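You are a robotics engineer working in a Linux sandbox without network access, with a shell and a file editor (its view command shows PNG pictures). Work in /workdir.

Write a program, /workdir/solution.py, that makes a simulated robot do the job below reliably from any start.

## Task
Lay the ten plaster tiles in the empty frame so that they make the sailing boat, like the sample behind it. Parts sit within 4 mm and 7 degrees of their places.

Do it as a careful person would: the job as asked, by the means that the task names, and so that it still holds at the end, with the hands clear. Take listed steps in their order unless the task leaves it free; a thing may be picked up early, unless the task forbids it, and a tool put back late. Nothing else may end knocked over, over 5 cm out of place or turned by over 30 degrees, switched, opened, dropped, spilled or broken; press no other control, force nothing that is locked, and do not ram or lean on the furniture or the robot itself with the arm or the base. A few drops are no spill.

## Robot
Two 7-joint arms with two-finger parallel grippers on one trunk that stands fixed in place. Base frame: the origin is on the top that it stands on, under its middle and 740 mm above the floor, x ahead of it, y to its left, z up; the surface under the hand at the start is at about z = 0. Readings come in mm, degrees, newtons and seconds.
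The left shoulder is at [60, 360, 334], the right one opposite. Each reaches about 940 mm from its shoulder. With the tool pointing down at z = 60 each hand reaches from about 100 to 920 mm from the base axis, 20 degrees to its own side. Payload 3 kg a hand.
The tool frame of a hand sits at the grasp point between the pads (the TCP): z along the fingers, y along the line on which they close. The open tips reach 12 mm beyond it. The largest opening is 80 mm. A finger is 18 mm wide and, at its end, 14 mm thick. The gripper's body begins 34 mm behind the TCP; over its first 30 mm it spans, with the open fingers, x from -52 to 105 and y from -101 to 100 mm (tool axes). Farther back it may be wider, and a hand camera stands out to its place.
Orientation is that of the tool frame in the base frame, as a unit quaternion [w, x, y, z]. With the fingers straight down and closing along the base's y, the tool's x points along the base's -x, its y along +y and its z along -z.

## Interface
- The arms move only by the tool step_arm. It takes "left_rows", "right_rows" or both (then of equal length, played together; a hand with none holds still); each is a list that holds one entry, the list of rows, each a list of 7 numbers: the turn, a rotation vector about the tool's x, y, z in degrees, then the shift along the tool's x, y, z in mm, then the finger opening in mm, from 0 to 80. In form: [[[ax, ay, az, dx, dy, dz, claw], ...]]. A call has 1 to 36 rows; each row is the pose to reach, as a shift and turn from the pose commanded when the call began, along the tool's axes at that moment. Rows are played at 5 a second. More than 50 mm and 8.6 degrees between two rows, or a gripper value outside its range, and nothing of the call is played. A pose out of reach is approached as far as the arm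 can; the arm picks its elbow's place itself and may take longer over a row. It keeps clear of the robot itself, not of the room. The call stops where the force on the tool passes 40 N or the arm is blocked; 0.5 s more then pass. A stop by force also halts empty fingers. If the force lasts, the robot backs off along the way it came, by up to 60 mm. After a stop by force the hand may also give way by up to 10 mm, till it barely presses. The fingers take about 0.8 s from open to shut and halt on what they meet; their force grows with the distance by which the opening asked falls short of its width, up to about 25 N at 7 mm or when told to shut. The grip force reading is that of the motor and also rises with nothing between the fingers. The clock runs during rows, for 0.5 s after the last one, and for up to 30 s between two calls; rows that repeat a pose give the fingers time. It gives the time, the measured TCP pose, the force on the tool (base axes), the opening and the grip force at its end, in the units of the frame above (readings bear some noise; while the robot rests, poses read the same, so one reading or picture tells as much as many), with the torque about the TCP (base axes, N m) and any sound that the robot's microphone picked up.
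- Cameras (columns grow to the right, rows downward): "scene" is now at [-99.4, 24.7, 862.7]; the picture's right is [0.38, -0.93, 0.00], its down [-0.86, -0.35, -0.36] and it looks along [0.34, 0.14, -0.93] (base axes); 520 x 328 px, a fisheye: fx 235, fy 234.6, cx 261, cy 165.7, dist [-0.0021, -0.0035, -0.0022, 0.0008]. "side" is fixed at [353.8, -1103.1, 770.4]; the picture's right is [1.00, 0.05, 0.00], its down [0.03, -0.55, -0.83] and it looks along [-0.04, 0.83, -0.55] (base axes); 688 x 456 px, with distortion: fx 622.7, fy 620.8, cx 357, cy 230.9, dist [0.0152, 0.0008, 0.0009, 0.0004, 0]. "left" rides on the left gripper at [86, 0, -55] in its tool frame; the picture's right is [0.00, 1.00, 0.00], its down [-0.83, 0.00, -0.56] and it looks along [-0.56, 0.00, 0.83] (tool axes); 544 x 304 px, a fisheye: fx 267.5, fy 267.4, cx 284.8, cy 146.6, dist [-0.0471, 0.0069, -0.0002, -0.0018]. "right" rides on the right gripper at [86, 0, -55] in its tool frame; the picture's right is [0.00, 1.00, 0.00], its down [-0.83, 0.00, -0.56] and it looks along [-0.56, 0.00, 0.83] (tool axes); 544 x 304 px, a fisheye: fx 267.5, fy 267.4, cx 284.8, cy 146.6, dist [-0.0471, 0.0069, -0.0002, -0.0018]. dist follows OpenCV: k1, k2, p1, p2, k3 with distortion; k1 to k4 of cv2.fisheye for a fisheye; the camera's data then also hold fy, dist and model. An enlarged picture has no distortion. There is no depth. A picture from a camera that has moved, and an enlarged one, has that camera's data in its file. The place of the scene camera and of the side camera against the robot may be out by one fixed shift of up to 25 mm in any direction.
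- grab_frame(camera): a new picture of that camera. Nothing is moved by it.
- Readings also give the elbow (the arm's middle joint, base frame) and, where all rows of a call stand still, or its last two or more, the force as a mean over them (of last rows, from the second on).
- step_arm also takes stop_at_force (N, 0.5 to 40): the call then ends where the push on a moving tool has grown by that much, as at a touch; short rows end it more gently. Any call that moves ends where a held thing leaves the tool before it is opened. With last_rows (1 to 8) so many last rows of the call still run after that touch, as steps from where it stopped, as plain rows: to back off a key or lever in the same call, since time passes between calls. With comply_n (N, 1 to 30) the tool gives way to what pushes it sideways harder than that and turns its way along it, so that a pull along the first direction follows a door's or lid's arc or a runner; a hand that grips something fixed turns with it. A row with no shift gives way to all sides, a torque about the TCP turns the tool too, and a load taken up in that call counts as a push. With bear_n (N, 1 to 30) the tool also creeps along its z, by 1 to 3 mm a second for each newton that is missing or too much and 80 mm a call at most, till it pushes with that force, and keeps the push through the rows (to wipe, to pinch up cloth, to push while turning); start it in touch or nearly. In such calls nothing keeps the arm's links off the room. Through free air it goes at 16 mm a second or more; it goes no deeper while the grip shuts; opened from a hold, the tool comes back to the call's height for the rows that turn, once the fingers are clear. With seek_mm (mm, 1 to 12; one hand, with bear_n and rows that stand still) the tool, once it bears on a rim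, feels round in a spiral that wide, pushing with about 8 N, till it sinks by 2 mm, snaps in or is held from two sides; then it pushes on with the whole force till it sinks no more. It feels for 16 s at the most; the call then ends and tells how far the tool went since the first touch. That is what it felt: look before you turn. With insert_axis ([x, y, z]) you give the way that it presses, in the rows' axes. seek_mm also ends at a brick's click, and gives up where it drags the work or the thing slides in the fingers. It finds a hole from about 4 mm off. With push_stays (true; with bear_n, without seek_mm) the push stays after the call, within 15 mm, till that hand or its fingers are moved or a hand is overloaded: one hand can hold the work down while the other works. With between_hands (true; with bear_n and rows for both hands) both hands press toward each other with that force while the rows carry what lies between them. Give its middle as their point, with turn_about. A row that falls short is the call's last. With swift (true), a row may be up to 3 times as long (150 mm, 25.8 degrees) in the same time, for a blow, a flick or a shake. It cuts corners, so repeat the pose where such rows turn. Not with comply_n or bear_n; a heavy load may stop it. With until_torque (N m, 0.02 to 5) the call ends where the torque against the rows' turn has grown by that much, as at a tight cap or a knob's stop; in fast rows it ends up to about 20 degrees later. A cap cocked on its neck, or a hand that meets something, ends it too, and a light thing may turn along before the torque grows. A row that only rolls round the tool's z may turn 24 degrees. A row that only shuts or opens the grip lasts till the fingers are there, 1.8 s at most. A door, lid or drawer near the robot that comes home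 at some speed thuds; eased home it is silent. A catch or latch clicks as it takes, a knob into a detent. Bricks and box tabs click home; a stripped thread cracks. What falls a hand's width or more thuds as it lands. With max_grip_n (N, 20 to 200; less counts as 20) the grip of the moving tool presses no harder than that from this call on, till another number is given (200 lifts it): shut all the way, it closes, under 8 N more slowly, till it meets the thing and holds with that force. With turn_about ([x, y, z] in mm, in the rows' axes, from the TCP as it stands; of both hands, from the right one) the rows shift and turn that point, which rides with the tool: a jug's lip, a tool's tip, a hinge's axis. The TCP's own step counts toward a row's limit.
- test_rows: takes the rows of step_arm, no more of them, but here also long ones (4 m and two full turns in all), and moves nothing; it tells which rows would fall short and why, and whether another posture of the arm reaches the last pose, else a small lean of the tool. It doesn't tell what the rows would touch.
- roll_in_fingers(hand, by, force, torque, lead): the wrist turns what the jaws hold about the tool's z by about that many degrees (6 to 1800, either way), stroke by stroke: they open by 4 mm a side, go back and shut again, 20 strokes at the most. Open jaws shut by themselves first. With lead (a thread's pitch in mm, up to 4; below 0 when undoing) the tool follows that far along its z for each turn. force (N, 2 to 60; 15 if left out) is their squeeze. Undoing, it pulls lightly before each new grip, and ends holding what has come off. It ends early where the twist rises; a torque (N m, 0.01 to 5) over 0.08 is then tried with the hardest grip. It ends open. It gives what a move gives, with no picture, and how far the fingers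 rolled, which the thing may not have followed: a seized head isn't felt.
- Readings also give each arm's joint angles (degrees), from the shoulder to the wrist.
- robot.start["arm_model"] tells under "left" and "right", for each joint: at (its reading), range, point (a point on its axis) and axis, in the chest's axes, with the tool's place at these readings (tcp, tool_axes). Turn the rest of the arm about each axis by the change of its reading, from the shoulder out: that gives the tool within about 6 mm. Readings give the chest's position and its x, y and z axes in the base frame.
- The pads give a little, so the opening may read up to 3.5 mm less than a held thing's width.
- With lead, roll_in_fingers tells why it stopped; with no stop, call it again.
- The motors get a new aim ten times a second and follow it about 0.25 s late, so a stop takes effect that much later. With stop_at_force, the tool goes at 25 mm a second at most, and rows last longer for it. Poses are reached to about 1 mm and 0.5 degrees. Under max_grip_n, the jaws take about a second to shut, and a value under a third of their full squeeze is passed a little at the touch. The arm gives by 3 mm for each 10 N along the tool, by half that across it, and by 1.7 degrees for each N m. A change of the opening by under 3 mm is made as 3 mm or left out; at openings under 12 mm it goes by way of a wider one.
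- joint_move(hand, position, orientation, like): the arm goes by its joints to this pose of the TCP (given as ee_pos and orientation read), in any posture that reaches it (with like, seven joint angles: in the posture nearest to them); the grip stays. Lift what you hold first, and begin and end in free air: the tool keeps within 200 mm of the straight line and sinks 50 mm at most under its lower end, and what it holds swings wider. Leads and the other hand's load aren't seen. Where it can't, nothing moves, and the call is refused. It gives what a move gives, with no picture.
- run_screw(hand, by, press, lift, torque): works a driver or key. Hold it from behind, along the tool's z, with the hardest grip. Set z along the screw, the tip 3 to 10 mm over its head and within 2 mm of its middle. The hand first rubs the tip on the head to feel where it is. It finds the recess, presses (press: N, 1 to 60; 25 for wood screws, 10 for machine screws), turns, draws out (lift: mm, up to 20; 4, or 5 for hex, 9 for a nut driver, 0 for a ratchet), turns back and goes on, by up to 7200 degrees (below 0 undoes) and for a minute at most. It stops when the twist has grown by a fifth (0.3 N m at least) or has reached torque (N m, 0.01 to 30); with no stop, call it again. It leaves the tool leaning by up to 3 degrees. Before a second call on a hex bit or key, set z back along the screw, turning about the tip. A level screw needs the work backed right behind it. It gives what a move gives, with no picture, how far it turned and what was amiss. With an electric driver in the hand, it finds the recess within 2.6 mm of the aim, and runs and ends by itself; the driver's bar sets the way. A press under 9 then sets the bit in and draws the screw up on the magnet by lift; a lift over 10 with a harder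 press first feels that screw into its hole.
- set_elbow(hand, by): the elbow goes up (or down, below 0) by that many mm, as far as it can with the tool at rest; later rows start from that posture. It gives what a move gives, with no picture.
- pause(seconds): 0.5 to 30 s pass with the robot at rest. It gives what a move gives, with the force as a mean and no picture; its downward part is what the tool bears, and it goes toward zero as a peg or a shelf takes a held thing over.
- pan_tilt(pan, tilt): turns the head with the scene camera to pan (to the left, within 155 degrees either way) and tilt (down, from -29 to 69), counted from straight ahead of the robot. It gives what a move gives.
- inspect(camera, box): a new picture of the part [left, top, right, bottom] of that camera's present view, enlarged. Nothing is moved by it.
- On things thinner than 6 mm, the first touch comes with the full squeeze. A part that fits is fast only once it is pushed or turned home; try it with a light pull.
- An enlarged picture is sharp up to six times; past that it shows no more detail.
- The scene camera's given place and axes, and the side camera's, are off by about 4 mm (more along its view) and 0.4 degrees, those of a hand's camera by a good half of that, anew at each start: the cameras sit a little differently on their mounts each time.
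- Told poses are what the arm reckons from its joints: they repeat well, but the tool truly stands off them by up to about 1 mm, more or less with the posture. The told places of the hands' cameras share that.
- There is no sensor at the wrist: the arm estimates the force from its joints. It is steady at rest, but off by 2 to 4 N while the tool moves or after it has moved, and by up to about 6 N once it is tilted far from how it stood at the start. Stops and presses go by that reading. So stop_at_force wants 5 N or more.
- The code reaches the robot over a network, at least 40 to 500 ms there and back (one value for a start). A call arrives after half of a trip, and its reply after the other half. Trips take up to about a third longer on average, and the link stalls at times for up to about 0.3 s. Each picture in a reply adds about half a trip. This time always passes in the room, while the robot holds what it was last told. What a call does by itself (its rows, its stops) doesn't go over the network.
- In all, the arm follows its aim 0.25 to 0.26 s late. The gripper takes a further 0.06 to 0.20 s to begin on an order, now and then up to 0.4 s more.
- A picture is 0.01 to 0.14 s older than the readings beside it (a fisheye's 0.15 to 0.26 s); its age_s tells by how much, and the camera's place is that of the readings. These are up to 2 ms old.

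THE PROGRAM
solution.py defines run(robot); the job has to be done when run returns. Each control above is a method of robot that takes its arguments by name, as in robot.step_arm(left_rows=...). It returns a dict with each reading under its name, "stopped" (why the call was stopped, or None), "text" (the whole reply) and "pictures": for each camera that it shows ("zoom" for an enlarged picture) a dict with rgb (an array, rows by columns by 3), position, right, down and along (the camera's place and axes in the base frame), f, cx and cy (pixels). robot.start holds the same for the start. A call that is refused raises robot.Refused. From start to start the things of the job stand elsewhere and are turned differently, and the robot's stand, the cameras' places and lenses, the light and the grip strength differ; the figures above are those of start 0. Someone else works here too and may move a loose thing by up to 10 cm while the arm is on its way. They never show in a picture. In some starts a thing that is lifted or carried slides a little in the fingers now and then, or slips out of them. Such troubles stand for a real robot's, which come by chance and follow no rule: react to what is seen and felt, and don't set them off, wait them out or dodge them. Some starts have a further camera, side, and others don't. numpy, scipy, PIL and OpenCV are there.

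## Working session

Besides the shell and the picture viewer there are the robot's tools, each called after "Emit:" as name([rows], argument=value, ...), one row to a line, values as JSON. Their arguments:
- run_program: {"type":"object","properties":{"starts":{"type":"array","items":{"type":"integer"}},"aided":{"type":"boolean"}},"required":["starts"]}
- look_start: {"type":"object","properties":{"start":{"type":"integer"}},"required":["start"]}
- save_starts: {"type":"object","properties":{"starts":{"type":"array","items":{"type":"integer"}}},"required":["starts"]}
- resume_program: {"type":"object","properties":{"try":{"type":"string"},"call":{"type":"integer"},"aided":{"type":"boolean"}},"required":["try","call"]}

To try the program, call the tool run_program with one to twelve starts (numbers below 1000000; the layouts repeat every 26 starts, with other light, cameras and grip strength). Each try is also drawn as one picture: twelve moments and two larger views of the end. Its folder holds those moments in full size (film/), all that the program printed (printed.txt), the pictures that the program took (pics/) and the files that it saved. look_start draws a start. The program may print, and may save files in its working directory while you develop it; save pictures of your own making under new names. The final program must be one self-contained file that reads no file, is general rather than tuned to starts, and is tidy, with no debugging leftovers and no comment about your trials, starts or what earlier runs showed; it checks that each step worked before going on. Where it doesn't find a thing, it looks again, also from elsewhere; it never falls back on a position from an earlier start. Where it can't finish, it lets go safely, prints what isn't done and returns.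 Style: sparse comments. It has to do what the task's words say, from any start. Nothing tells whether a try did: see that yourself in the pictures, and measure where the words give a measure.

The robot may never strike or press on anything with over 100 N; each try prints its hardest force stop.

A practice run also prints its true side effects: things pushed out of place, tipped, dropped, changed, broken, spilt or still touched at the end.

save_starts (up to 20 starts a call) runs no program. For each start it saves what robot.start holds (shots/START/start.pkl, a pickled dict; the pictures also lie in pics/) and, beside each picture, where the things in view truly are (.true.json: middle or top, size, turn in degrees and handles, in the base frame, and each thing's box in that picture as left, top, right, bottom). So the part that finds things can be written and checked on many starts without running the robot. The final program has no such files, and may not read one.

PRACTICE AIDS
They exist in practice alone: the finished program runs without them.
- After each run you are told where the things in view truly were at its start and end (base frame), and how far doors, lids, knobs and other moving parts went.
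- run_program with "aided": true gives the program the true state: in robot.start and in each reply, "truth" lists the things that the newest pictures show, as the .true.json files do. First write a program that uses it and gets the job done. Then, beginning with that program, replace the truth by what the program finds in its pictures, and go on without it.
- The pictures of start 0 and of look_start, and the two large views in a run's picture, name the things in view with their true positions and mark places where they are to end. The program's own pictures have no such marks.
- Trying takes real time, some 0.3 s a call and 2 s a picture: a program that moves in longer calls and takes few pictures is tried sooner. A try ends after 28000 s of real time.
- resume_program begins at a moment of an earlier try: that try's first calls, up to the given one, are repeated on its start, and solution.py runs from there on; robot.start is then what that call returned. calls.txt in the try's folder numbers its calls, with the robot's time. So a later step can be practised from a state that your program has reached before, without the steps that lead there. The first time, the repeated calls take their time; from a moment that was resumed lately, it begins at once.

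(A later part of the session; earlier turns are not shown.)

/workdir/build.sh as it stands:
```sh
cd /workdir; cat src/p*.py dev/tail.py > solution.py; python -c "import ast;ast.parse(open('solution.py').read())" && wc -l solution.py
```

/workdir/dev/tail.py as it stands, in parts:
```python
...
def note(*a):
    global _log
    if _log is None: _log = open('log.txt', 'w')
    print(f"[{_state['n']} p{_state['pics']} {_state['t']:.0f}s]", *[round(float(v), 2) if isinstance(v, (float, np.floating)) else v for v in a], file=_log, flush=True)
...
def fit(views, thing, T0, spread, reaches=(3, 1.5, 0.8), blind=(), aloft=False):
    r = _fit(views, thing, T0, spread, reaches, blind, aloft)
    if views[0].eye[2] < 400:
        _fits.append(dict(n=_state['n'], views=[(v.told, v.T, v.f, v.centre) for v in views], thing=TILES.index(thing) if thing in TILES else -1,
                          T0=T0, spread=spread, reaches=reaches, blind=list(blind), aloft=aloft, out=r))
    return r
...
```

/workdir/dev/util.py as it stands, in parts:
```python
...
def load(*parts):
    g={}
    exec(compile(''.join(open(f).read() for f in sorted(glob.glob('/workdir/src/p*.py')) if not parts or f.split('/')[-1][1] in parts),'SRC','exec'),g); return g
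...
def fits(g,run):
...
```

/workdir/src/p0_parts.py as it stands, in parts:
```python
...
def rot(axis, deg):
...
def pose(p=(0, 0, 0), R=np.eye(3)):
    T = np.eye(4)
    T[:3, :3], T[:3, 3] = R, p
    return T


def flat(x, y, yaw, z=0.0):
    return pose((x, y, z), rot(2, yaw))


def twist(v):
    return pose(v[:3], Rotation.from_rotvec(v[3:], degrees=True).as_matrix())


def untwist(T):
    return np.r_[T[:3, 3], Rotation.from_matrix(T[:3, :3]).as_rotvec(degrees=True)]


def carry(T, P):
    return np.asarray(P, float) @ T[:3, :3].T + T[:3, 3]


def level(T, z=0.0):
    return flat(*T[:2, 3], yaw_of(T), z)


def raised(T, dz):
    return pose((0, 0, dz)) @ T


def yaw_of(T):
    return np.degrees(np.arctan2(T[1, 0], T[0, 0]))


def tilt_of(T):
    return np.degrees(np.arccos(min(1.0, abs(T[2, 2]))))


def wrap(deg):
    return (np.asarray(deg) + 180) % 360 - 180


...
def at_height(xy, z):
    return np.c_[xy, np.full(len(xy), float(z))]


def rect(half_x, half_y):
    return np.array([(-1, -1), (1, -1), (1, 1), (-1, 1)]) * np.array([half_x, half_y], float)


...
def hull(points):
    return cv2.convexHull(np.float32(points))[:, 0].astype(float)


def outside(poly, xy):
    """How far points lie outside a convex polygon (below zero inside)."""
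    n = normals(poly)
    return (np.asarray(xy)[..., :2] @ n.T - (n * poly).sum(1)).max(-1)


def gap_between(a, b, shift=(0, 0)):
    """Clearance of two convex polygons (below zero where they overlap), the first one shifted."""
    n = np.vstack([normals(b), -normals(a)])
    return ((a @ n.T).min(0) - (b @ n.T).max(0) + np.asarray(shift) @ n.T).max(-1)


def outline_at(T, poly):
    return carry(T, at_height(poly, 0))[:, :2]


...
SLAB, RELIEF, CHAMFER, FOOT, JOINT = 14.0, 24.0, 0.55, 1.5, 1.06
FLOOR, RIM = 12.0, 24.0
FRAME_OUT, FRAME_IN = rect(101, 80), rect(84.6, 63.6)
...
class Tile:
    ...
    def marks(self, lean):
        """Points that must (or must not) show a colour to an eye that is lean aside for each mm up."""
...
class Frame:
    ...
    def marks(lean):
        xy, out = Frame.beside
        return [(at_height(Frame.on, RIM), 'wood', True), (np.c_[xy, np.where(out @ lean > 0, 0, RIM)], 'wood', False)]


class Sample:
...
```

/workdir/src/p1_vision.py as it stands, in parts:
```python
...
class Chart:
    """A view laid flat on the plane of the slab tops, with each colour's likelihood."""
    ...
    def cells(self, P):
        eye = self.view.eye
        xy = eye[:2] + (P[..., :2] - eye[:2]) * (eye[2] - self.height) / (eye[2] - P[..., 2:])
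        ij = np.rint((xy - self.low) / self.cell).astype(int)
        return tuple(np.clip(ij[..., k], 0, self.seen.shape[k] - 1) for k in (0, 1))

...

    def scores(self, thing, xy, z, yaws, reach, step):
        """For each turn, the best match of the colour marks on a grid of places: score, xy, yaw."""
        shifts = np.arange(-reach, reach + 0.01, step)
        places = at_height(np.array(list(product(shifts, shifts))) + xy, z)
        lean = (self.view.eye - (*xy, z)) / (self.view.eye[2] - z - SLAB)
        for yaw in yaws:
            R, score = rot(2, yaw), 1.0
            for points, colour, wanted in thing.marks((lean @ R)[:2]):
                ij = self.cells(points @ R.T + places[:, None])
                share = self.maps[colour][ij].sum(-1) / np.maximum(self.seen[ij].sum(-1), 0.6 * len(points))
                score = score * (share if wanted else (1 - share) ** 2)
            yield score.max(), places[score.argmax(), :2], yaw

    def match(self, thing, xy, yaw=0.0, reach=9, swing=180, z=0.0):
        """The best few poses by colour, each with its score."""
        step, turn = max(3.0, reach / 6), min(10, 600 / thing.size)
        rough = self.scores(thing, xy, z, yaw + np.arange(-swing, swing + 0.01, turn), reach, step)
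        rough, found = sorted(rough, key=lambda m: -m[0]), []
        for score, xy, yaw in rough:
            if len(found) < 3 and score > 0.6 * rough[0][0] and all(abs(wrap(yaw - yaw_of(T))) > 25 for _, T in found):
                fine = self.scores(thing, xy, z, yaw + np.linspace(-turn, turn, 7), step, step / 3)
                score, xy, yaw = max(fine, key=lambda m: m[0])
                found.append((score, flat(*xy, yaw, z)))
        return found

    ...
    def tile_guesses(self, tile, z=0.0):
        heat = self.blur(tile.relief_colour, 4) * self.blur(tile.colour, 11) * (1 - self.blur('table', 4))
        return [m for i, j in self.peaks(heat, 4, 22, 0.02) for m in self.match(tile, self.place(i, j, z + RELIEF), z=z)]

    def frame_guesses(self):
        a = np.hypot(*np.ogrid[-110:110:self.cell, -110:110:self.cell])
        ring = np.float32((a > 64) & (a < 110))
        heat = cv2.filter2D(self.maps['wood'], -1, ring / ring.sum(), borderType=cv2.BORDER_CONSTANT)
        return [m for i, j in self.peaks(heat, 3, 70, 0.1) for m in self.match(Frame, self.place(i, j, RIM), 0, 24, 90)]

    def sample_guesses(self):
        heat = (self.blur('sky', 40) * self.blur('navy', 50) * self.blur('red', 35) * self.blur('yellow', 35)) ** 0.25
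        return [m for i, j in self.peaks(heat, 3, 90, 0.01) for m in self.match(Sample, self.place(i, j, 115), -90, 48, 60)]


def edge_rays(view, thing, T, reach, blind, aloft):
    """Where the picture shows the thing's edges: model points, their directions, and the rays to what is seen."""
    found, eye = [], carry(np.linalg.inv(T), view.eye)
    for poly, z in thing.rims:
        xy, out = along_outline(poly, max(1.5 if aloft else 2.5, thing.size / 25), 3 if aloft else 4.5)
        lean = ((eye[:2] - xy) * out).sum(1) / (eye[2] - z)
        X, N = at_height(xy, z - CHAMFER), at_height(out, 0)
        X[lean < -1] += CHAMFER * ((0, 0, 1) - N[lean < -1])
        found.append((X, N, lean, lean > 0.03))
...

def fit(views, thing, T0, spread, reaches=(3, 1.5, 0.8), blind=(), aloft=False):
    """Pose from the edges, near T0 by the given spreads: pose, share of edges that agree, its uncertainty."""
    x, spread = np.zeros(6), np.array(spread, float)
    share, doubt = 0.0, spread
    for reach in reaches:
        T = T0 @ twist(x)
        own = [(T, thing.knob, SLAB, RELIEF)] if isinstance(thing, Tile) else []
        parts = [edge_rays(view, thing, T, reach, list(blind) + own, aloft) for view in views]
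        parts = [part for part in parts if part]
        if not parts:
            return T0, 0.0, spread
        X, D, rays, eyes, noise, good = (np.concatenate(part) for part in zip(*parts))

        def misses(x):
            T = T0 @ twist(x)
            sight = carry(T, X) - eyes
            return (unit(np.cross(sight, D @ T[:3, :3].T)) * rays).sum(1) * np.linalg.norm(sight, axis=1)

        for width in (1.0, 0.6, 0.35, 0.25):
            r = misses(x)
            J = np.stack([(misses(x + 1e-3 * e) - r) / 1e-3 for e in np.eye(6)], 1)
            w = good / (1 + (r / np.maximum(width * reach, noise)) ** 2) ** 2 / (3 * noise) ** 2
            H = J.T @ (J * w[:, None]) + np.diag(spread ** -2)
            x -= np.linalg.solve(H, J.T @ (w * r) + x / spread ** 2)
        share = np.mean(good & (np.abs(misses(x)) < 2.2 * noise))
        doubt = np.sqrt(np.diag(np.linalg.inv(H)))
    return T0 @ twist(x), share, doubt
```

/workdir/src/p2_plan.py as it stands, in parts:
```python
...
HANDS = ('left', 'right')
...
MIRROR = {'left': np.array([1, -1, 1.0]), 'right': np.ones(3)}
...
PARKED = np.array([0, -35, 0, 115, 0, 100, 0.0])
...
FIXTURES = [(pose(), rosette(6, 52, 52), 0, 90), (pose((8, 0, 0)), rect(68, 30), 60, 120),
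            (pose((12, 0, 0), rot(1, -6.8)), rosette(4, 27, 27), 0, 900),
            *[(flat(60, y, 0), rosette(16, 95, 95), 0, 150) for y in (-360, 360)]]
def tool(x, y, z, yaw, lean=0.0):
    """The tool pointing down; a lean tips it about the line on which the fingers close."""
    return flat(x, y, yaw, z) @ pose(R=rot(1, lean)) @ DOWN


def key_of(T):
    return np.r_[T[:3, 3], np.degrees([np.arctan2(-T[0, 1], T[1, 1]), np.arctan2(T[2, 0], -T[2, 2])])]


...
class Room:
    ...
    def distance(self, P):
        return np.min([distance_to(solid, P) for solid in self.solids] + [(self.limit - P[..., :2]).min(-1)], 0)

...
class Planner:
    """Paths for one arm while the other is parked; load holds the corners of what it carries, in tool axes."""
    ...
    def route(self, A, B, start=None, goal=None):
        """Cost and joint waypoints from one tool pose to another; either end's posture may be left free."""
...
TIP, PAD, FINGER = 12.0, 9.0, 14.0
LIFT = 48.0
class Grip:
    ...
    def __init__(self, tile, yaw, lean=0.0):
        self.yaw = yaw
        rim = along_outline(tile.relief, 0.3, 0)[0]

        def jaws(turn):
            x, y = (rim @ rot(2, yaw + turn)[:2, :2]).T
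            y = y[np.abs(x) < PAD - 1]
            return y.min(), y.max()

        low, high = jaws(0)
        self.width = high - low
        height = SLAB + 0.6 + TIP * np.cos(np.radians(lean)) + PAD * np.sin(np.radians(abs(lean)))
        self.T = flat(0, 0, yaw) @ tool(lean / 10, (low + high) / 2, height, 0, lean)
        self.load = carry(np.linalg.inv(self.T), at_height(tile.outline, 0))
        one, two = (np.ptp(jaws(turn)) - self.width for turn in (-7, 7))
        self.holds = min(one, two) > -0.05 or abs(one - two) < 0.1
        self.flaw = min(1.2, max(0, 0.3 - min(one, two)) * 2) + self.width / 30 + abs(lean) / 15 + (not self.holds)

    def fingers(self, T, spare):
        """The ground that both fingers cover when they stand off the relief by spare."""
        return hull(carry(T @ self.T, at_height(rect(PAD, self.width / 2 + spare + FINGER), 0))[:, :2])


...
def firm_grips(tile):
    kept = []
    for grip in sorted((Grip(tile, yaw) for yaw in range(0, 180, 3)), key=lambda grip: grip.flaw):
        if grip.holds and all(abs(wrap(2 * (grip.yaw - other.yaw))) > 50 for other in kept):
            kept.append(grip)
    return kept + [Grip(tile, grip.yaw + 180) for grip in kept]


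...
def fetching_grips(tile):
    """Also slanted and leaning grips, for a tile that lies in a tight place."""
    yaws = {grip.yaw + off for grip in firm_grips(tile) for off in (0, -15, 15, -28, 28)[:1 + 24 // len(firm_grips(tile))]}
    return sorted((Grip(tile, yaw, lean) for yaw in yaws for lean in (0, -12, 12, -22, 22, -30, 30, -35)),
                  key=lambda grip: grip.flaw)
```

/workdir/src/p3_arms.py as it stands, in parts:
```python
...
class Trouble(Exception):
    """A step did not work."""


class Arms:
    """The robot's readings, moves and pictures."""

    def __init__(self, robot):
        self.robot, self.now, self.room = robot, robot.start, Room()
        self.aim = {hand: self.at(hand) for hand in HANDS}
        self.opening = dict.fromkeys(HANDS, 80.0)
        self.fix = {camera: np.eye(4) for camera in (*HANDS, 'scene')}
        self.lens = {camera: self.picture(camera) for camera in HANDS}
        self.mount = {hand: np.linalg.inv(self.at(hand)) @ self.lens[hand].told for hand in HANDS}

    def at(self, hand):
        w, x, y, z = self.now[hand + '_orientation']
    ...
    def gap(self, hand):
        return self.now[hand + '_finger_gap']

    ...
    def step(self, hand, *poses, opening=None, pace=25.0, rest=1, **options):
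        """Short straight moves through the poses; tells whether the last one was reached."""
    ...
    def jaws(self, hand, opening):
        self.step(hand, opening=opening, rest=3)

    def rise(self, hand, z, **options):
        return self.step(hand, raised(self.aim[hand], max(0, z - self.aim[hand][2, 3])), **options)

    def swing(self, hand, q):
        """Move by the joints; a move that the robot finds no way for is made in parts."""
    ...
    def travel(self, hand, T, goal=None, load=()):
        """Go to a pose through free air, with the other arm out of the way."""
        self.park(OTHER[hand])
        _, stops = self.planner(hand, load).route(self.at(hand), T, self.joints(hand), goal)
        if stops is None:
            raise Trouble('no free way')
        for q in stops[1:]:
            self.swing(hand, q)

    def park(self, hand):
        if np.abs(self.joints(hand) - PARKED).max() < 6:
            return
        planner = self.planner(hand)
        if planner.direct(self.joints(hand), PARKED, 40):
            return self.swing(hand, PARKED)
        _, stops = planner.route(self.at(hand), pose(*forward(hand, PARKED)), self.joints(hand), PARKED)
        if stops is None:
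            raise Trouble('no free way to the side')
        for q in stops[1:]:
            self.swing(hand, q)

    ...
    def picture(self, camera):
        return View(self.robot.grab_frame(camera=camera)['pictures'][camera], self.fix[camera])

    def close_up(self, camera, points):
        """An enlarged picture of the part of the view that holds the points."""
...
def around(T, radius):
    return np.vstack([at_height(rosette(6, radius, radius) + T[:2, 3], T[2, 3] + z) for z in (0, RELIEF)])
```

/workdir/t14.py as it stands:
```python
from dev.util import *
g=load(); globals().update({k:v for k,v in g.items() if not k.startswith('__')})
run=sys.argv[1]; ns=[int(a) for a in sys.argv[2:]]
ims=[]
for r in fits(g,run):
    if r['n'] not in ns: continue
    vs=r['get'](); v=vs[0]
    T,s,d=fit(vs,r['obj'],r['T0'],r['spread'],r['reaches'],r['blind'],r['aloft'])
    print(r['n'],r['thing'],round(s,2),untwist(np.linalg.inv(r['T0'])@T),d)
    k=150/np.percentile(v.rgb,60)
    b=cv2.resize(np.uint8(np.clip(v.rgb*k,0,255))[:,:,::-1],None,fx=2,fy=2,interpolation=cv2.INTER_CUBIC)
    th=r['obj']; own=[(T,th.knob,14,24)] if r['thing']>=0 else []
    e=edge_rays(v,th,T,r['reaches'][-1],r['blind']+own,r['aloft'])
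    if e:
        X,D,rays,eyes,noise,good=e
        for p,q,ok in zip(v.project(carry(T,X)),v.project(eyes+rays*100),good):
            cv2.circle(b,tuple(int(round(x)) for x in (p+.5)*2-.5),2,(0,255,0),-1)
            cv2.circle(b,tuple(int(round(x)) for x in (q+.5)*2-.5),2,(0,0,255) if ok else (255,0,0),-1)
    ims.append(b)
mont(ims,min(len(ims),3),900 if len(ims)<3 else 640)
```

```bash
cd /workdir && python t14.py 017 46 49 50; grep -n "" runs/017_start0/calls.txt | sed -n 44,54p
```

```text
46 0 0.91 [ 2.34  3.32  0.03  0.24  0.   -0.27] [0.32 0.32 0.29 0.44 0.49 0.53]
49 0 0.97 [-0.48 -0.17  0.06  0.15  0.01  0.03] [0.3  0.3  0.27 0.43 0.49 0.53]
50 -1 0.99 [ 0.16 -0.28 -0.09 -0.01 -0.01 -0.08] [0.15 0.33 0.19 0.14 0.12 0.16]
44:44 64.7 s joint_move
45:45 65.8 s joint_move
46:46 65.9 s inspect
47:47 66.0 s grab_frame
48:48 67.7 s step_arm
49:49 67.8 s inspect
50:50 68.0 s grab_frame
51:51 69.5 s step_arm
52:52 70.4 s step_arm
53:53 72.0 s step_arm
54:54 72.1 s inspect
```

View /workdir/v.png

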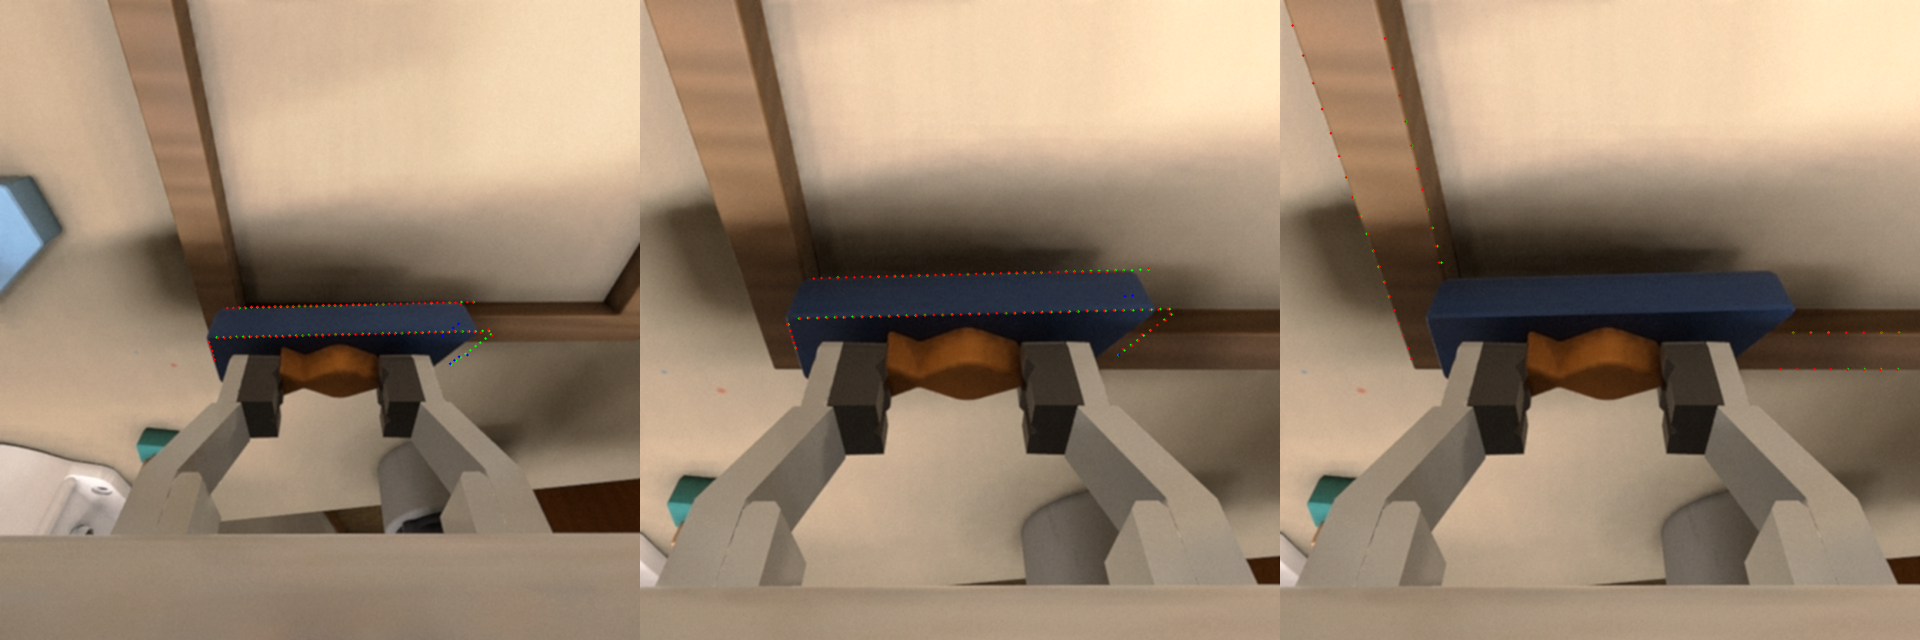

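```bash
cd /workdir && cat > t15.py <<'E'
from dev.util import *
g=load(); globals().update({k:v for k,v in g.items() if not k.startswith('__')})
for r in fits(g,'017'):
    if not r['aloft']: continue
    vs=r['get']()
    if r['n']==46: C0=np.linalg.inv(vs[0].T)@r['T0']
    T0=vs[0].T@C0
    for sp in ((1.5,.7,3,2,2,4),(1.5,3,3,2,2,4)):
        T,s,d=fit(vs,r['obj'],T0,sp,(4,2,1,.7),r['blind'],True)
        print(r['n'],r['thing'],round(s,2),untwist(np.linalg.inv(T0)@T),d)
E
python t15.py
```

```text
46 0 0.99 [ 0.17  0.32 -4.17  3.34  0.27 -0.39] [0.34 0.4  0.46 0.93 1.44 1.46]
46 0 0.99 [ 0.29  0.65 -3.87  3.41  0.48 -0.61] [0.4  0.54 0.62 0.95 1.46 1.47]
49 0 0.99 [ 0.14  0.4  -3.66  2.45  0.3  -0.53] [0.3  0.37 0.39 0.83 1.4  1.41]
49 0 0.99 [ 0.15  0.7  -3.42  2.57  0.48 -0.67] [0.33 0.46 0.5  0.86 1.44 1.46]
54 0 0.99 [ 0.05  0.41 -3.62  2.38  0.33 -0.52] [0.32 0.38 0.41 0.84 1.41 1.42]
54 0 0.99 [ 0.09  0.69 -3.4   2.52  0.45 -0.59] [0.32 0.45 0.48 0.84 1.42 1.44]
59 0 0.99 [ 0.04  0.23 -3.6   1.95  0.3  -0.42] [0.31 0.37 0.41 0.81 1.44 1.45]
59 0 0.99 [ 0.07  0.36 -3.5   2.01  0.34 -0.43] [0.32 0.43 0.46 0.82 1.45 1.46]
```

```bash
cd /workdir && python - <<'E'
s=open('src/p1_vision.py').read()
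s=s.replace('''def fit(views, thing, T0, spread, reaches=(3, 1.5, 0.8), blind=(), aloft=False):
    """Pose from the edges, near T0 by the given spreads: pose, share of edges that agree, its uncertainty."""
    x, spread = np.zeros(6), np.array(spread, float)
    share, doubt = 0.0, spread
    for reach in reaches:
        T = T0 @ twist(x)
''','''def fit(views, thing, T0, spread, reaches=(3, 1.5, 0.8), blind=(), pinch=None):
    """Pose from the edges, near T0 by the given spreads: pose, share of edges that agree, its uncertainty.

    For a thing in the fingers, pinch tells where on it they are; the spreads then count from there.
    """
    x, spread, aloft = np.zeros(6), np.array(spread, float), pinch is not None
    share, doubt, axes = 0.0, spread, pinch if aloft else np.eye(4)

    def placed(x):
        return T0 @ axes @ twist(x) @ np.linalg.inv(axes)

    for reach in reaches:
        T = placed(x)
''')
s=s.replace('''            T = T0 @ twist(x)
            sight''','''            T = placed(x)
            sight''')
s=s.replace("    return T0 @ twist(x), share, doubt","    return placed(x), share, doubt")
a=s.index("    def scores(self"); b=s.index("    def match(self")
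s=s[:a]+'''    def agreement(self, thing, poses):
        """How well the colours bear out each of some poses that lie close together."""
        eye, score = carry(np.linalg.inv(poses[len(poses) // 2]), self.view.eye), 1.0
        for points, colour, wanted in thing.marks(eye[:2] / max(10, eye[2] - SLAB)):
            ij = self.cells(points @ np.swapaxes(poses[:, :3, :3], 1, 2) + poses[:, None, :3, 3])
            share = self.maps[colour][ij].sum(-1) / np.maximum(self.seen[ij].sum(-1), 0.6 * max(1, len(points)))
            score = score * (share if wanted else (1 - share) ** 2)
        return score

    def scores(self, thing, xy, z, yaws, reach, step):
        """For each turn, the best match on a grid of places: score, xy, yaw."""
        shifts = np.arange(-reach, reach + 0.01, step)
        places = np.array(list(product(shifts, shifts))) + xy
        for yaw in yaws:
            poses = np.tile(flat(0, 0, yaw, z), (len(places), 1, 1))
            poses[:, :2, 3] = places
            score = self.agreement(thing, poses)
            yield score.max(), places[score.argmax()], yaw

'''+s[b:]
s=s.rstrip('\n')+'''


def best_fit(views, thing, guesses, spread, reaches, blind=()):
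    """The guess whose colours and edges agree best with the pictures: quality, pose."""
    best = 0.0, None
    for score, T in sorted(guesses, key=lambda m: -m[0])[:6]:
        if score ** 0.5 > best[0]:
            T, share, _ = fit(views, thing, T, spread, reaches, blind)
            best = max(best, (score ** 0.5 * share, T), key=lambda m: m[0])
    return best


def tumble(charts, tile, T):
    """Raise and tip a guess until its colours fit the views from all sides: score, pose."""
    random, score = np.random.default_rng(0), 0.0
    for size in np.geomspace(1, 0.08, 14):
        poses = np.array([T] + [T @ twist(v) for v in random.normal(size=(200, 6)) * size * (5, 5, 6, 12, 12, 10)])
        scores = np.prod([chart.agreement(tile, poses) for chart in charts], 0) * (poses[:, 2, 3] > -2)
        score, T = scores.max() ** (1 / len(charts)), poses[scores.argmax()]
    return score, T
'''
open('src/p1_vision.py','w').write(s)

s=open('src/p2_plan.py').read()
s=s.replace("""        self.load = carry(np""","""        self.pinch = flat(0, 0, yaw) @ pose((0, (low + high) / 2, 20))
        self.load = carry(np""")
s=s.replace("return hull(carry(T @ self.T, at_height(rect(PAD, self.width / 2 + spare + FINGER), 0))[:, :2])","return outline_at(T @ self.pinch, rect(PAD, self.width / 2 + spare + FINGER))")
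open('src/p2_plan.py','w').write(s)
s=open('dev/tail.py').read()
s=s.replace("aloft=False","pinch=None").replace("blind, aloft)","blind, pinch)").replace("aloft=aloft","aloft=pinch is not None, pinch=pinch")
open('dev/tail.py','w').write(s)
s=open('t14.py').read()
s=s.replace("r['blind'],r['aloft'])\n    print","r['blind'],r['pinch'])\n    print")
open('t14.py','w').write(s)
E
cat > src/p4_survey.py <<'E'


# ---------------------------------------------------------------- what stands where

ON_TABLE, ON_FLOOR, TIPPED = (3, 3, 0.4, 0.1, 0.1, 5), (2, 2, 0.5, 0.5, 0.5, 3), (3, 3, 3, 6, 6, 5)
FRAME_SPREAD = (2, 2, 0.5, 0.15, 0.15, 1)


def offset(A, B):
    """Distance and angle between two poses."""
    v = untwist(np.linalg.inv(A) @ B)
    return np.linalg.norm(v[:3]), np.linalg.norm(v[3:])


class Table:
    """The places of the sample, the frame and the tiles, and the ways to find them. Laid tiles count from the frame."""

    def __init__(self, arms):
        self.arms, self.room = arms, arms.room
        self.frame = self.sample = None
        self.loose, self.laid = {}, {}

    def places(self):
        return {**self.loose, **{tile: self.frame @ T for tile, T in self.laid.items()}}

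    def missing(self):
        return [tile for tile in TILES if tile not in self.places()]

    def on_frame(self, tile, T, spare=0.0):
        return gap_between(outline_at(T, tile.outline), outline_at(self.frame, FRAME_OUT)) < spare

    def blind(self, hand=None, near=None, but=None):
        """Things that hide the view."""
        solids = [Sample.solid(self.sample)] + (self.arms.fingers(hand) if hand else [])
        return solids + [solid for tile, T in self.places().items() for solid in tile.solids(T)
                         if tile is not but and near is not None and offset(T, near)[0] < 130]

    def update_room(self, but=None):
        self.room.solids = FIXTURES + [Sample.solid(self.sample)]
        self.room.low = [(self.frame, FRAME_OUT, 0, FLOOR + RELIEF)]
        self.room.low += [(T, tile.outline, 0, RELIEF) for tile, T in self.loose.items() if tile is not but]

    def scene_views(self, pan=0):
        for hand in HANDS:
            self.arms.park(hand)
        self.arms.robot.pan_tilt(pan=pan, tilt=68)
        self.arms.robot.pause(seconds=0.5)
        self.arms.lens['scene'] = self.arms.picture('scene')
        return [self.arms.close_up('scene', at_height(rect(340, 270) + (370, y), 0)) for y in (-280, 70, 420)]

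    def find_sample(self, views):
        guesses = [m for view in views for m in Chart(view, (300, -400), (950, 550), 2.5).sample_guesses()]
        score, T = max(guesses, key=lambda m: m[0], default=(0, None))
        if score < 0.05:
            raise Trouble('the sample is not in sight')
        self.sample = T

    def find_frame(self, views):
        blind = self.blind()
        found = [best_fit([view], Frame, Chart(view, (40, -400), (620, 500), 2.5, blind).frame_guesses(),
                          (8, 8, 15, 0.3, 0.3, 4), (8, 4, 2), blind) for view in views]
        quality, T = max(found, key=lambda m: m[0])
        note('scene frame', quality)
        if quality < 0.35:
            raise Trouble('the frame is not in sight')
        upright = yaw_of(self.sample if self.frame is None else self.frame)
        self.frame = flat(*T[:2, 3], upright + wrap(2 * (yaw_of(T) - upright)) / 2)
        self.update_room()
        return T[:3, 3]

    def find_tiles(self, views, blind):
        """Note where the pictures show the missing tiles; a place goes to the tile that fits it best."""
        found = []
        for view in views:
            chart = Chart(view, (-40, -620), (700, 720), 1.5, blind)
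            found += [(*best_fit([view], tile, chart.tile_guesses(tile), ON_TABLE, (4, 2, 1.5), blind), tile)
                      for tile in self.missing()]
        for quality, T, tile in sorted(found, key=lambda m: -m[0]):
            if quality > 0.45 and tile not in self.loose and not self.on_frame(tile, T, -3):
                if all(offset(T, other)[0] > 22 for other in self.places().values()):
                    note('found', tile.name, quality, T[:2, 3])
                    self.loose[tile] = level(T)

    def survey(self):
        for hand in HANDS:
            self.arms.rise(hand, 380)
            self.arms.swing(hand, PARKED)
        views = self.scene_views()
        self.find_sample(views)
        seen = self.find_frame(views)
        for hand in HANDS:
            self.calibrate(hand)
        for view in views:
            view.T = pose(self.frame[:3, 3] - seen) @ view.T
        self.arms.fix['scene'] = np.linalg.inv(views[0].told) @ views[0].T
        self.find_sample(views)
        self.find_tiles(views, self.blind())
        self.room.limit = np.array([self.sample[0, 3] + 150, max([510] + [T[1, 3] + 150 for T in self.loose.values()])])

    def lookouts(self, hand, xy):
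        """Easy poses from which the hand camera shows a place, from different sides, with their awkwardness."""
        planner, found, chosen = Planner(self.room, hand), [], []
        for yaw in range(0, 360, 30):
            options = [flat(*xy, yaw) @ tool(ahead, 0, z, 0) for ahead, z in product((-35, 0, 40), (130, 170))]
            found.append(min(((planner.ease(T), yaw, T) for T in options), key=lambda m: m[0]))
        for ease, yaw, T in sorted(found, key=lambda m: m[0]):
            if ease < np.inf and all(abs(wrap(yaw - other)) > 80 for _, other, _ in chosen):
                chosen.append((ease, yaw, T))
        return [(ease, T) for ease, _, T in chosen[:3]]

    def look_round(self, place, radius, hand=None):
        """Close pictures of a place from up to three sides, each with the hand that took it."""
        options = {h: self.lookouts(h, place[:2, 3]) for h in ([hand] if hand else HANDS)}
        hand = max(options, key=lambda h: sum(1 / (1 + ease) for ease, _ in options[h]))
        for _, T in options[hand]:
            try:
                self.arms.travel(hand, T)
            except NoWay:
                continue
            self.arms.step(hand, opening=80)
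            yield hand, self.arms.close_up(hand, around(place, radius))

    def frame_in(self, view, blind, reach=12):
        """The frame as a hand camera shows it, within reach of where it was: quality, pose."""
        xy, steps = self.frame[:2, 3], np.arange(-(reach // 45), reach // 45 + 1) * 45
        chart = Chart(view, xy - 160 - reach, xy + 160 + reach, 2.0, blind)
        guesses = [m for shift in product(steps, steps)
                   for m in chart.match(Frame, xy + shift, yaw_of(self.frame), min(reach, 24), min(reach / 2, 35))]
        return best_fit([view], Frame, guesses, (5, 5, 3, 0.6, 0.6, 3), (6, 3, 1.5, 0.8), blind)

    def calibrate(self, hand):
        """Find how the hand camera really sits, from views of the frame."""
        told, seen = [], []
        for _, view in self.look_round(self.frame, 150, hand):
            quality, T = self.frame_in(view, self.blind(hand), 50)
            if quality > 0.4:
                told.append(view.told)
                seen.append(np.linalg.inv(view.T) @ T)
                self.frame = level(T)
        corners = at_height(FRAME_OUT, RIM)

        def misses(x):
            wanted = carry(self.frame @ flat(*x[6:]), corners)
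            return np.r_[np.ravel([carry(a @ twist(x[:6]) @ b, corners) - wanted for a, b in zip(told, seen)]),
                         x[:6] / (5, 5, 5, 0.5, 0.5, 0.5)]

        x = least_squares(misses, np.zeros(9), loss='soft_l1').x
        note('calibrated', hand, x, np.abs(misses(x)[:-6]).max(initial=0), len(seen))
        if len(seen) < 2 or np.abs(misses(x)[:-6]).max() > 2.5:
            raise Trouble(f'the {hand} camera gives no steady view of the frame')
        self.arms.fix[hand], self.frame = twist(x[:6]), self.frame @ flat(*x[6:])

    def follow_frame(self, hand, blind, close=None):
        """Measure the frame from where the hand is; tells how far it lay from where it was thought to be."""
        old, views = self.frame, [close] * bool(close) + [self.arms.picture(hand)]
        T, share, doubt = fit(views, Frame, level(old), FRAME_SPREAD, (3, 1.5, 0.8), blind + self.blind(hand, old))
        colours = Chart(views[-1], old[:2, 3] - 170, old[:2, 3] + 170, 2.0, blind + self.blind(hand)).agreement(Frame, T[None])[0]
        note('frame', share, colours, untwist(np.linalg.inv(old) @ T), doubt)
        if share < 0.55 or colours < 0.15:
            quality, T = self.frame_in(views[-1], blind + self.blind(hand), 110)
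            note('frame again', quality, None if T is None else untwist(np.linalg.inv(old) @ T))
            if quality < 0.3:
                raise Lost('the frame is not where it was')
        self.frame = T if offset(old, T)[0] < 4 else level(T)
        self.update_room()
        return max(offset(old, T))

    def look_at(self, hand, tile):
        """Find a loose tile again from close by; tells how far it lay from where it was thought to be."""
        T = self.loose.pop(tile)
        blind, lying = self.blind(hand), T[2, 3] < 1
        for view in (lambda: self.arms.close_up(hand, around(T, tile.size + 40)), lambda: self.arms.picture(hand)):
            view = view()
            chart = Chart(view, T[:2, 3] - 170, T[:2, 3] + 170, 1.0, blind)
            guesses = [(chart.agreement(tile, T[None])[0], T)]
            if lying:
                guesses += chart.match(tile, T[:2, 3], yaw_of(T), 12, 20) + chart.tile_guesses(tile)
            guesses = [m for m in guesses if all(offset(m[1], other)[0] > 15 for other in self.places().values())]
            quality, seen = best_fit([view], tile, guesses, ON_TABLE if lying else (2, 2, 0.6, 1, 1, 3), (3, 1.5, 0.8), blind)
            note('look', tile.name, quality, None if seen is None else untwist(np.linalg.inv(T) @ seen))
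            if quality > (0.3 if seen is not None and max(offset(T, seen)) < 10 else 0.5):
                self.loose[tile] = level(seen) if lying else seen
                return max(offset(T, seen))
        raise Lost(f'the {tile.name} is not where it was', T)

    def locate(self, place):
        """Look round a place for missing tiles, however they lie on other things."""
        views, charts = [], []
        for hand, view in self.look_round(place, 130):
            views.append(view)
            charts.append(Chart(view, place[:2, 3] - 170, place[:2, 3] + 170, 1.0, self.blind(hand)))
        for tile in self.missing() if views else ():
            guesses = []
            for chart in charts:
                for _, T in chart.tile_guesses(tile):
                    ray = chart.view.eye - T[:3, 3] - (0, 0, RELIEF)
                    poses = np.array([pose(ray * z / ray[2]) @ T for z in range(0, 44, 4)])
                    scores = np.prod([other.agreement(tile, poses) for other in charts], 0)
                    guesses.append((scores.max(), poses[scores.argmax()]))
            guesses = [m for m in guesses if all(offset(m[1], other)[0] > 10 for other in self.places().values())]
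            guesses = [tumble(charts, tile, T) for _, T in sorted(guesses, key=lambda m: -m[0])[:4]]
            quality, T = best_fit(views, tile, guesses, TIPPED, (3, 2, 1.2, 0.8), self.blind())
            note('locate', tile.name, quality, [round(m[0], 2) for m in guesses], None if T is None else untwist(T), None if T is None else tilt_of(T))
            if quality > 0.3:
                self.loose[tile] = level(T) if T[2, 3] < 2 and tilt_of(T) < 3 else T

    def search(self, hint=None):
        """Look for the missing tiles: near the hint, from the head, on the frame, then with each hand from above."""
        if hint is not None:
            self.locate(hint)
        if self.missing():
            views = self.scene_views()
            self.find_frame(views)
            self.find_tiles(views, self.blind())
        if self.missing():
            self.locate(self.frame)
        for turn, hand in product((10, -25, 40), HANDS):
            if self.missing():
                for arm in HANDS:
                    self.arms.park(arm)
                self.arms.swing(hand, np.array([turn / 3, -25, 0, 125, 0, 122, turn], float))
                self.arms.jaws(hand, 80)
                views = [self.arms.close_up(hand, around(flat(270, -y * MIRROR[hand][1], 0), 250)) for y in (400, 150)]
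                self.find_tiles(views, self.blind(hand))
                self.arms.swing(hand, PARKED)

    def check(self, hand, view, tiles):
        """Measure laid tiles in a picture of the frame; gives those that it shows to sit right."""
        chart, good = Chart(view, self.frame[:2, 3] - 150, self.frame[:2, 3] + 150, 1.0, self.blind(hand)), []
        for tile in tiles:
            T = self.frame @ self.laid[tile]
            blind = self.blind(hand) + [solid for other, at in self.places().items() if other is not tile
                                        for solid in other.solids(at)[1:]]
            seen, share, doubt = fit([view], tile, T, ON_FLOOR, (2, 1, 0.7), blind)
            colours = chart.agreement(tile, seen[None])[0]
            shift, turn = offset(self.frame @ tile.home, seen)
            note('  check', tile.name[:12], share, colours, untwist(np.linalg.inv(self.frame @ tile.home) @ seen), untwist(np.linalg.inv(T) @ seen)[:2], doubt[:2])
            if share > 0.4 and colours > 0.08 and doubt[:2].max() < 0.8 and shift < 3.3 and turn < 4:
                self.laid[tile] = level(np.linalg.inv(self.frame) @ seen, FLOOR)
                good.append(tile)
        return good

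    def inspect(self, tiles):
        """Make sure from up to three sides that these tiles sit right; those that don't count as missing."""
        tiles = [tile for tile in tiles if tile in self.laid]
        for hand, view in self.look_round(self.frame, 140):
            self.follow_frame(hand, [], view)
            good = self.check(hand, view, tiles)
            tiles = [tile for tile in tiles if tile not in good]
            if not tiles:
                return
        for tile in tiles:
            del self.laid[tile]
        raise Lost('a tile does not sit right', self.frame)
E
cat > src/p5_job.py <<'E'


# ---------------------------------------------------------------- the job

# Outer tiles first, so that each finds an open side.
ORDER = [TILES[i] for i in (0, 1, 2, 5, 6, 3, 7, 4, 9, 8)]
GRIPPED, SLID = (1.5, 3, 0.3, 0.3, 0.3, 5), (0.4, 0.7, 3, 0.5, 2, 1.5)


def hover(T):
    return level(T, max(LIFT, T[2, 3] + 30 + 50 * np.sin(np.radians(tilt_of(T)))))


class Job:
    def __init__(self, robot):
        self.arms = Arms(robot)
        self.table, self.room = Table(self.arms), self.arms.room
        self.hand = self.tile = self.grip = None
        self.held = self.gripped = self.origin = self.width = None
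        self.failed = Counter()

    # Choosing how to move a tile.

    def stances(self, tile, T, grips):
        """The hands and grips that can take a tile at this pose or set it down there, each with its awkwardness."""
        found = {}
        for hand, grip in product(HANDS, grips):
            planner = Planner(self.room, hand, grip.load)
            strain = planner.ease(T @ grip.T)
            if strain < np.inf:
                strain += planner.ease(hover(T) @ grip.T)
            if strain < np.inf:
                found[hand, grip] = (strain / 2 + grip.flaw + 2 * self.failed[tile, hand, grip]
                                     + max(0, 2.5 - self.crowding(tile, grip, T)))
        return found

    def crowding(self, tile, grip, T):
        """How far the fingers stay from what stands higher than their tips."""
        fingers, tips = grip.fingers(T, 2.5), T[2, 3] + SLAB
        things = [outline_at(at, other.knob if at[2, 3] + SLAB < tips + 1 else other.outline)
                  for other, at in self.table.places().items() if other is not tile and at[2, 3] + RELIEF > tips]
        if tips < RIM:
            things.append(outline_at(self.table.frame, FRAME_OUT))
        return min((gap_between(fingers, thing) for thing in things), default=99)

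    def carries(self, tile, offers, tries=8):
        """The best of the offers (awkwardness, hand, grip, target) for which there is a way."""
        found = []
        for strain, hand, grip, target in sorted(offers, key=lambda m: m[0])[:tries]:
            A, B = hover(self.table.loose[tile]) @ grip.T, hover(target) @ grip.T
            cost, stops = Planner(self.room, hand, grip.load).route(A, B)
            if stops is not None:
                found.append((strain + cost / 200 + 0.7 * (hand != self.hand), hand, grip, stops[0], target))
            if len(found) == 2:
                break
        return min(found, key=lambda m: m[0])[1:] if found else None

    def ways_home(self, tile, T):
        home = self.table.frame @ tile.home
        place = self.stances(tile, home, [grip for grip in firm_grips(tile) if self.crowding(tile, grip, home) > -1.5])
        pick = self.stances(tile, T, {grip for _, grip in place})
        return [(pick[hand, grip] + place[hand, grip] - grip.flaw, hand, grip, home) for hand, grip in place if (hand, grip) in pick]

    def free_spots(self, tile, near):
        others = [outline_at(T, other.outline) for other, T in self.table.loose.items() if other is not tile]
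        others.append(outline_at(self.table.frame, FRAME_OUT))
        spots = np.array(list(product(range(190, 471, 35), range(-315, 316, 35))), float)
        spots = spots[np.min([outside(poly, spots) for poly in others], 0) > max(tile.size, 45) + 12]
        spots = spots[self.room.distance(at_height(spots, 60)) > 110]
        return spots[np.argsort(np.linalg.norm(spots - near[:2, 3], axis=1) + 0.8 * np.abs(spots[:, 1]))]

    def plan(self, tile):
        """Hand, grip, posture and target for the tile's next move: home, or a spot from where it can go home."""
        self.table.update_room(tile)
        T = self.table.loose[tile]
        blocked = any(self.table.on_frame(other, at) and offset(at, self.table.frame @ tile.home)[0] < tile.size + other.size
                      for other, at in self.table.loose.items() if other is not tile)
        way = None if blocked else self.carries(tile, self.ways_home(tile, T))
        if way or blocked and not self.table.on_frame(tile, T):
            return way
        pick = self.stances(tile, T, firm_grips(tile)) or self.stances(tile, T, fetching_grips(tile))
        pick = sorted(pick.items(), key=lambda m: m[1])[:4]
        for xy in self.free_spots(tile, T)[:24:2] if pick else ():
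            offers = []
            for turn in (0, 45, -45, 90, -90):
                spot = flat(*xy, yaw_of(T) + turn)
                onward = min((m[0] for m in self.ways_home(tile, spot)), default=np.inf) + abs(turn) / 90
                offers += [(strain + onward + Planner(self.room, hand, grip.load).ease(spot @ grip.T), hand, grip, spot)
                           for (hand, grip), strain in pick if onward < np.inf]
            way = self.carries(tile, [m for m in offers if m[0] < np.inf], 4)
            if way:
                return way

    def seats(self):
        """Where on the frame the tile has most room to go down, and where it then leaves most room for the rest."""
        tile, laid = self.tile, self.table.laid
        shifts = np.array(list(product(np.arange(-4, 4.1, 0.2), repeat=2)))
        outline, far = outline_at(tile.home, tile.outline), np.linalg.norm(shifts, axis=1)
        gaps = [-outside(FRAME_IN, outline + shifts[:, None]).max(1)]
        gaps += [gap_between(outline, outline_at(T, other.outline), shifts) for other, T in laid.items()]
        room = np.min(gaps, 0)
        wanted = sum(np.exp(-gap_between(outline, outline_at(other.home, other.outline), shifts).clip(0) / 1.5)
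                     for other in TILES if other is not tile and other not in laid)
        seat = shifts[np.argmin(wanted + 0.03 * far ** 2 + 5 * np.maximum(0, 0.3 - room) + np.maximum(0, far - 1.8))]
        entry = shifts[np.argmax(np.minimum(room, 3) - 0.08 * np.linalg.norm(shifts - seat, axis=1))]
        note('seats', entry, seat, room[np.abs(shifts - entry).sum(1).argmin()], room[np.abs(shifts - seat).sum(1).argmin()])
        return entry, seat

    # Moving a tile.

    def lying(self):
        return self.arms.at(self.hand) @ self.held

    def shift(self, *poses, **options):
        """Short moves of the held tile."""
        reached = self.arms.step(self.hand, *[T @ np.linalg.inv(self.held) for T in poses], **options)
        self.check_grip()
        return reached

    def check_grip(self):
        if self.arms.gap(self.hand) < self.width - 6:
            place, self.held = level(self.lying()), None
            raise Lost(f'the {self.tile.name} slipped out', place)

    def pick(self):
        arms, hand, tile, grip = self.arms, self.hand, self.tile, self.grip
        T = self.origin = self.table.loose[tile]
        G = T @ grip.T
        opening = grip.width + 5 + 2 * np.clip(self.crowding(tile, grip, T), 0.5, 8.5)
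        if not arms.step(hand, raised(G, hover(T)[2, 3] - T[2, 3] - 8), T @ pose((0, 0, 15)) @ grip.T, opening=opening):
            raise Trouble('the hand did not get to the tile')
        arms.step(hand, G, pace=5, stop_at_force=8)
        if offset(G, arms.at(hand))[0] > 3:
            raise Trouble('the fingers met something')
        arms.jaws(hand, 0)
        self.width = arms.gap(hand)
        note('grip', self.width, grip.width, untwist(np.linalg.inv(G) @ arms.at(hand)), arms.now[hand + '_contact_force'])
        if not grip.width - 7 < self.width < grip.width + 5:
            raise Trouble('the fingers did not close on the relief')
        view = arms.close_up(hand, around(T, tile.size + 8))
        seen, share, doubt = fit([view], tile, T, GRIPPED, (3, 1.5, 0.8), arms.fingers(hand), grip.pinch)
        note('gripped', share, untwist(np.linalg.inv(T @ grip.pinch) @ seen @ grip.pinch), doubt)
        self.held = self.gripped = np.linalg.inv(arms.at(hand)) @ (seen if share > 0.5 else T)
        del self.table.loose[tile]
        self.shift(raised(T, 16), raised(hover(T), 1), pace=15)

    def sight(self):
        """Measure how the tile sits in the fingers now; it may have slid down."""
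        arms, T = self.arms, self.arms.at(self.hand) @ self.gripped
        self.check_grip()
        view = arms.close_up(self.hand, around(T, self.tile.size + 10))
        found = [fit([view], self.tile, raised(T, -drop), SLID, (2.5, 1.5, 0.8), arms.fingers(self.hand), self.grip.pinch)
                 for drop in (0, 2.5, 5, 7.5)]
        seen, share, doubt = max(found, key=lambda m: m[1] - 0.01 * offset(T, m[0])[0])
        note('held', share, untwist(np.linalg.inv(T @ self.grip.pinch) @ seen @ self.grip.pinch), doubt, np.array([m[1] for m in found]))
        if share > 0.45:
            self.held = np.linalg.inv(arms.at(self.hand)) @ seen
        return view, share > 0.45

    def carry_to(self, T):
        self.table.update_room()
        self.arms.travel(self.hand, hover(T) @ np.linalg.inv(self.held), load=self.grip.load)
        self.shift()

    def release(self):
        arms, hand = self.arms, self.hand
        arms.jaws(hand, self.width + 6)
        self.held = None
        arms.step(hand, raised(arms.aim[hand], 14), pace=7, rest=0)
        arms.rise(hand, 85, opening=80)

    def set_down(self, spot):
        self.carry_to(spot)
        self.sight()
        self.shift(raised(spot, LIFT - 5), raised(spot, 38))
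        self.shift(raised(spot, -0.3), pace=5, stop_at_force=8)
        if self.lying()[2, 3] > 9:
            self.shift(hover(spot))
            raise NoWay('the spot is taken')
        self.table.loose[self.tile] = spot
        self.release()

    def insert(self):
        table, tile = self.table, self.tile

        def above(xy, z):
            return table.frame @ pose((*xy, z)) @ tile.home

        def measure():
            view, seen = self.sight()
            moved = table.follow_frame(self.hand, tile.solids(self.lying()), view)
            if not seen:
                raise Trouble('the tile is not seen in the fingers')
            return moved

        for _ in range(3):
            self.carry_to(table.frame @ tile.home)
            if measure() < 4:
                break
        else:
            raise Lost('the frame is not seen steadily')
        entry, seat = self.seats()
        for aside in ((0, 0), (0, 0), (1.2, 0), (-1.2, 0)):
            self.shift(above(entry, 30), above(entry, 18), pace=12, rest=2)
            if measure() > 4:
                self.shift(hover(self.lying()))
                raise Lost('the frame has moved')
            way = entry + rot(2, self.grip.yaw)[:2, :2] @ aside
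            self.shift(above(way, 17), above(way, 1.5), pace=4, stop_at_force=9)
            depth = (np.linalg.inv(above(way, 0)) @ self.lying())[2, 3]
            note('down', depth, untwist(np.linalg.inv(above(way, 0)) @ self.lying()), self.arms.now[self.hand + '_contact_force'])
            if depth < 6:
                self.shift(above(seat, max(1, depth - 1)), above(seat, max(0, depth - 2.5)), pace=1.5)
                note('seated', untwist(np.linalg.inv(above(seat, 0)) @ self.lying()), self.arms.now[self.hand + '_contact_force'])
                table.laid[tile] = pose((*seat, 0)) @ tile.home
                return self.release()
        self.shift(hover(self.lying()))
        raise Trouble('the tile does not go in')

    def move(self, posture, target):
        arms, table, hand, tile = self.arms, self.table, self.hand, self.tile
        arms.travel(hand, hover(table.loose[tile]) @ self.grip.T, posture)
        arms.step(hand, opening=80)
        if table.look_at(hand, tile) > 6:
            return
        self.pick()
        if target[2, 3] < FLOOR / 2:
            return self.set_down(target)
        self.insert()
        view = arms.close_up(hand, around(table.frame, 140))
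        table.follow_frame(hand, [], view)
        if tile not in table.check(hand, view, list(table.laid)):
            table.inspect([tile])

    def advance(self):
        """Make the next move; tiles that lie astray on the frame come first, the topmost before the others."""
        loose = self.table.loose
        tiles = [tile for tile in ORDER if tile in loose]
        for tile in sorted(tiles, key=lambda tile: -loose[tile][2, 3] - self.table.on_frame(tile, loose[tile])):
            way = self.plan(tile)
            if way:
                self.tile, (self.hand, self.grip, posture, target) = tile, way
                note('plan', tile.name, self.hand, self.grip.yaw, key_of(self.grip.T)[4], posture, target[:3, 3])
                try:
                    return self.move(posture, target)
                except Trouble as trouble:
                    self.failed[tile, self.hand, self.grip] += not isinstance(trouble, Lost)
                    raise
            note('no plan', tile.name)
        raise Trouble('no tile can be taken')

    def free_hands(self):
        """Set down what is held and bring the hands up."""
        arms, table = self.arms, self.table
        if self.held is not None:
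            self.shift(rest=3)
            self.shift(hover(self.lying()) if self.lying()[2, 3] < LIFT - 8 else self.lying())
            spots = [flat(*xy, yaw_of(T)) for xy in self.free_spots(self.tile, self.lying())[:6] for T in (self.lying(), self.origin)]
            for spot in [level(self.origin)] * (not table.on_frame(self.tile, self.origin, 15)) + spots:
                try:
                    return self.set_down(spot)
                except NoWay:
                    continue
            self.shift(level(self.lying()), pace=5, stop_at_force=8)
            self.release()
        for hand in HANDS:
            if arms.at(hand)[2, 3] < 65:
                arms.jaws(hand, arms.gap(hand) + 6)
                arms.rise(hand, 85)

    def work(self):
        table, setbacks, lost = self.table, 0, None
        surveyed = False
        while setbacks < 25:
            try:
                self.free_hands()
                if not surveyed:
                    table.survey()
                    surveyed = True
                if lost and lost.place is None:
                    table.find_frame(table.scene_views())
                if table.missing() and (lost or not table.loose):
                    table.search(lost and lost.place)
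                lost = None
                if table.loose:
                    self.advance()
                elif table.missing():
                    raise Trouble('a tile is not in sight')
                else:
                    return table.inspect(TILES)
            except (Trouble, self.arms.robot.Refused) as trouble:
                note('TROUBLE', trouble)
                print(f'Trying again: {trouble}.')
                setbacks += 1
                lost = trouble if isinstance(trouble, Lost) else lost


def run(robot):
    job = Job(robot)
    job.work()
    try:
        job.free_hands()
        for hand in HANDS:
            job.arms.park(hand)
    except (Trouble, robot.Refused) as trouble:
        print(f'The hands are not back at the sides: {trouble}.')
    left = [tile.name for tile in TILES if tile not in job.table.laid]
    print('Not laid: ' + ', '.join(left) + '.' if left else 'All ten tiles are laid.')
E
rm src/p4_job.py
python - <<'E'
s=open('/workdir/src/p3_arms.py').read()
s=s.replace('''    """A step did not work."""

''','''    """A step did not work."""


class NoWay(Trouble):
    """There is no room for a move."""


class Lost(Trouble):
    """A thing has to be found again: a tile that was last known at a place, or else the frame."""

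    def __init__(self, text, place=None):
        super().__init__(text)
        self.place = place

''',1)
s=s.replace("raise Trouble('no free way')","raise NoWay('there is no free way')").replace("raise Trouble('no free way to the side')","raise NoWay('there is no free way to the side')")
open('/workdir/src/p3_arms.py','w').write(s)
E
sed -i 's/setbacks < 25/setbacks < 5/' src/p5_job.py; sh build.sh
```

```text
1514 solution.py
```

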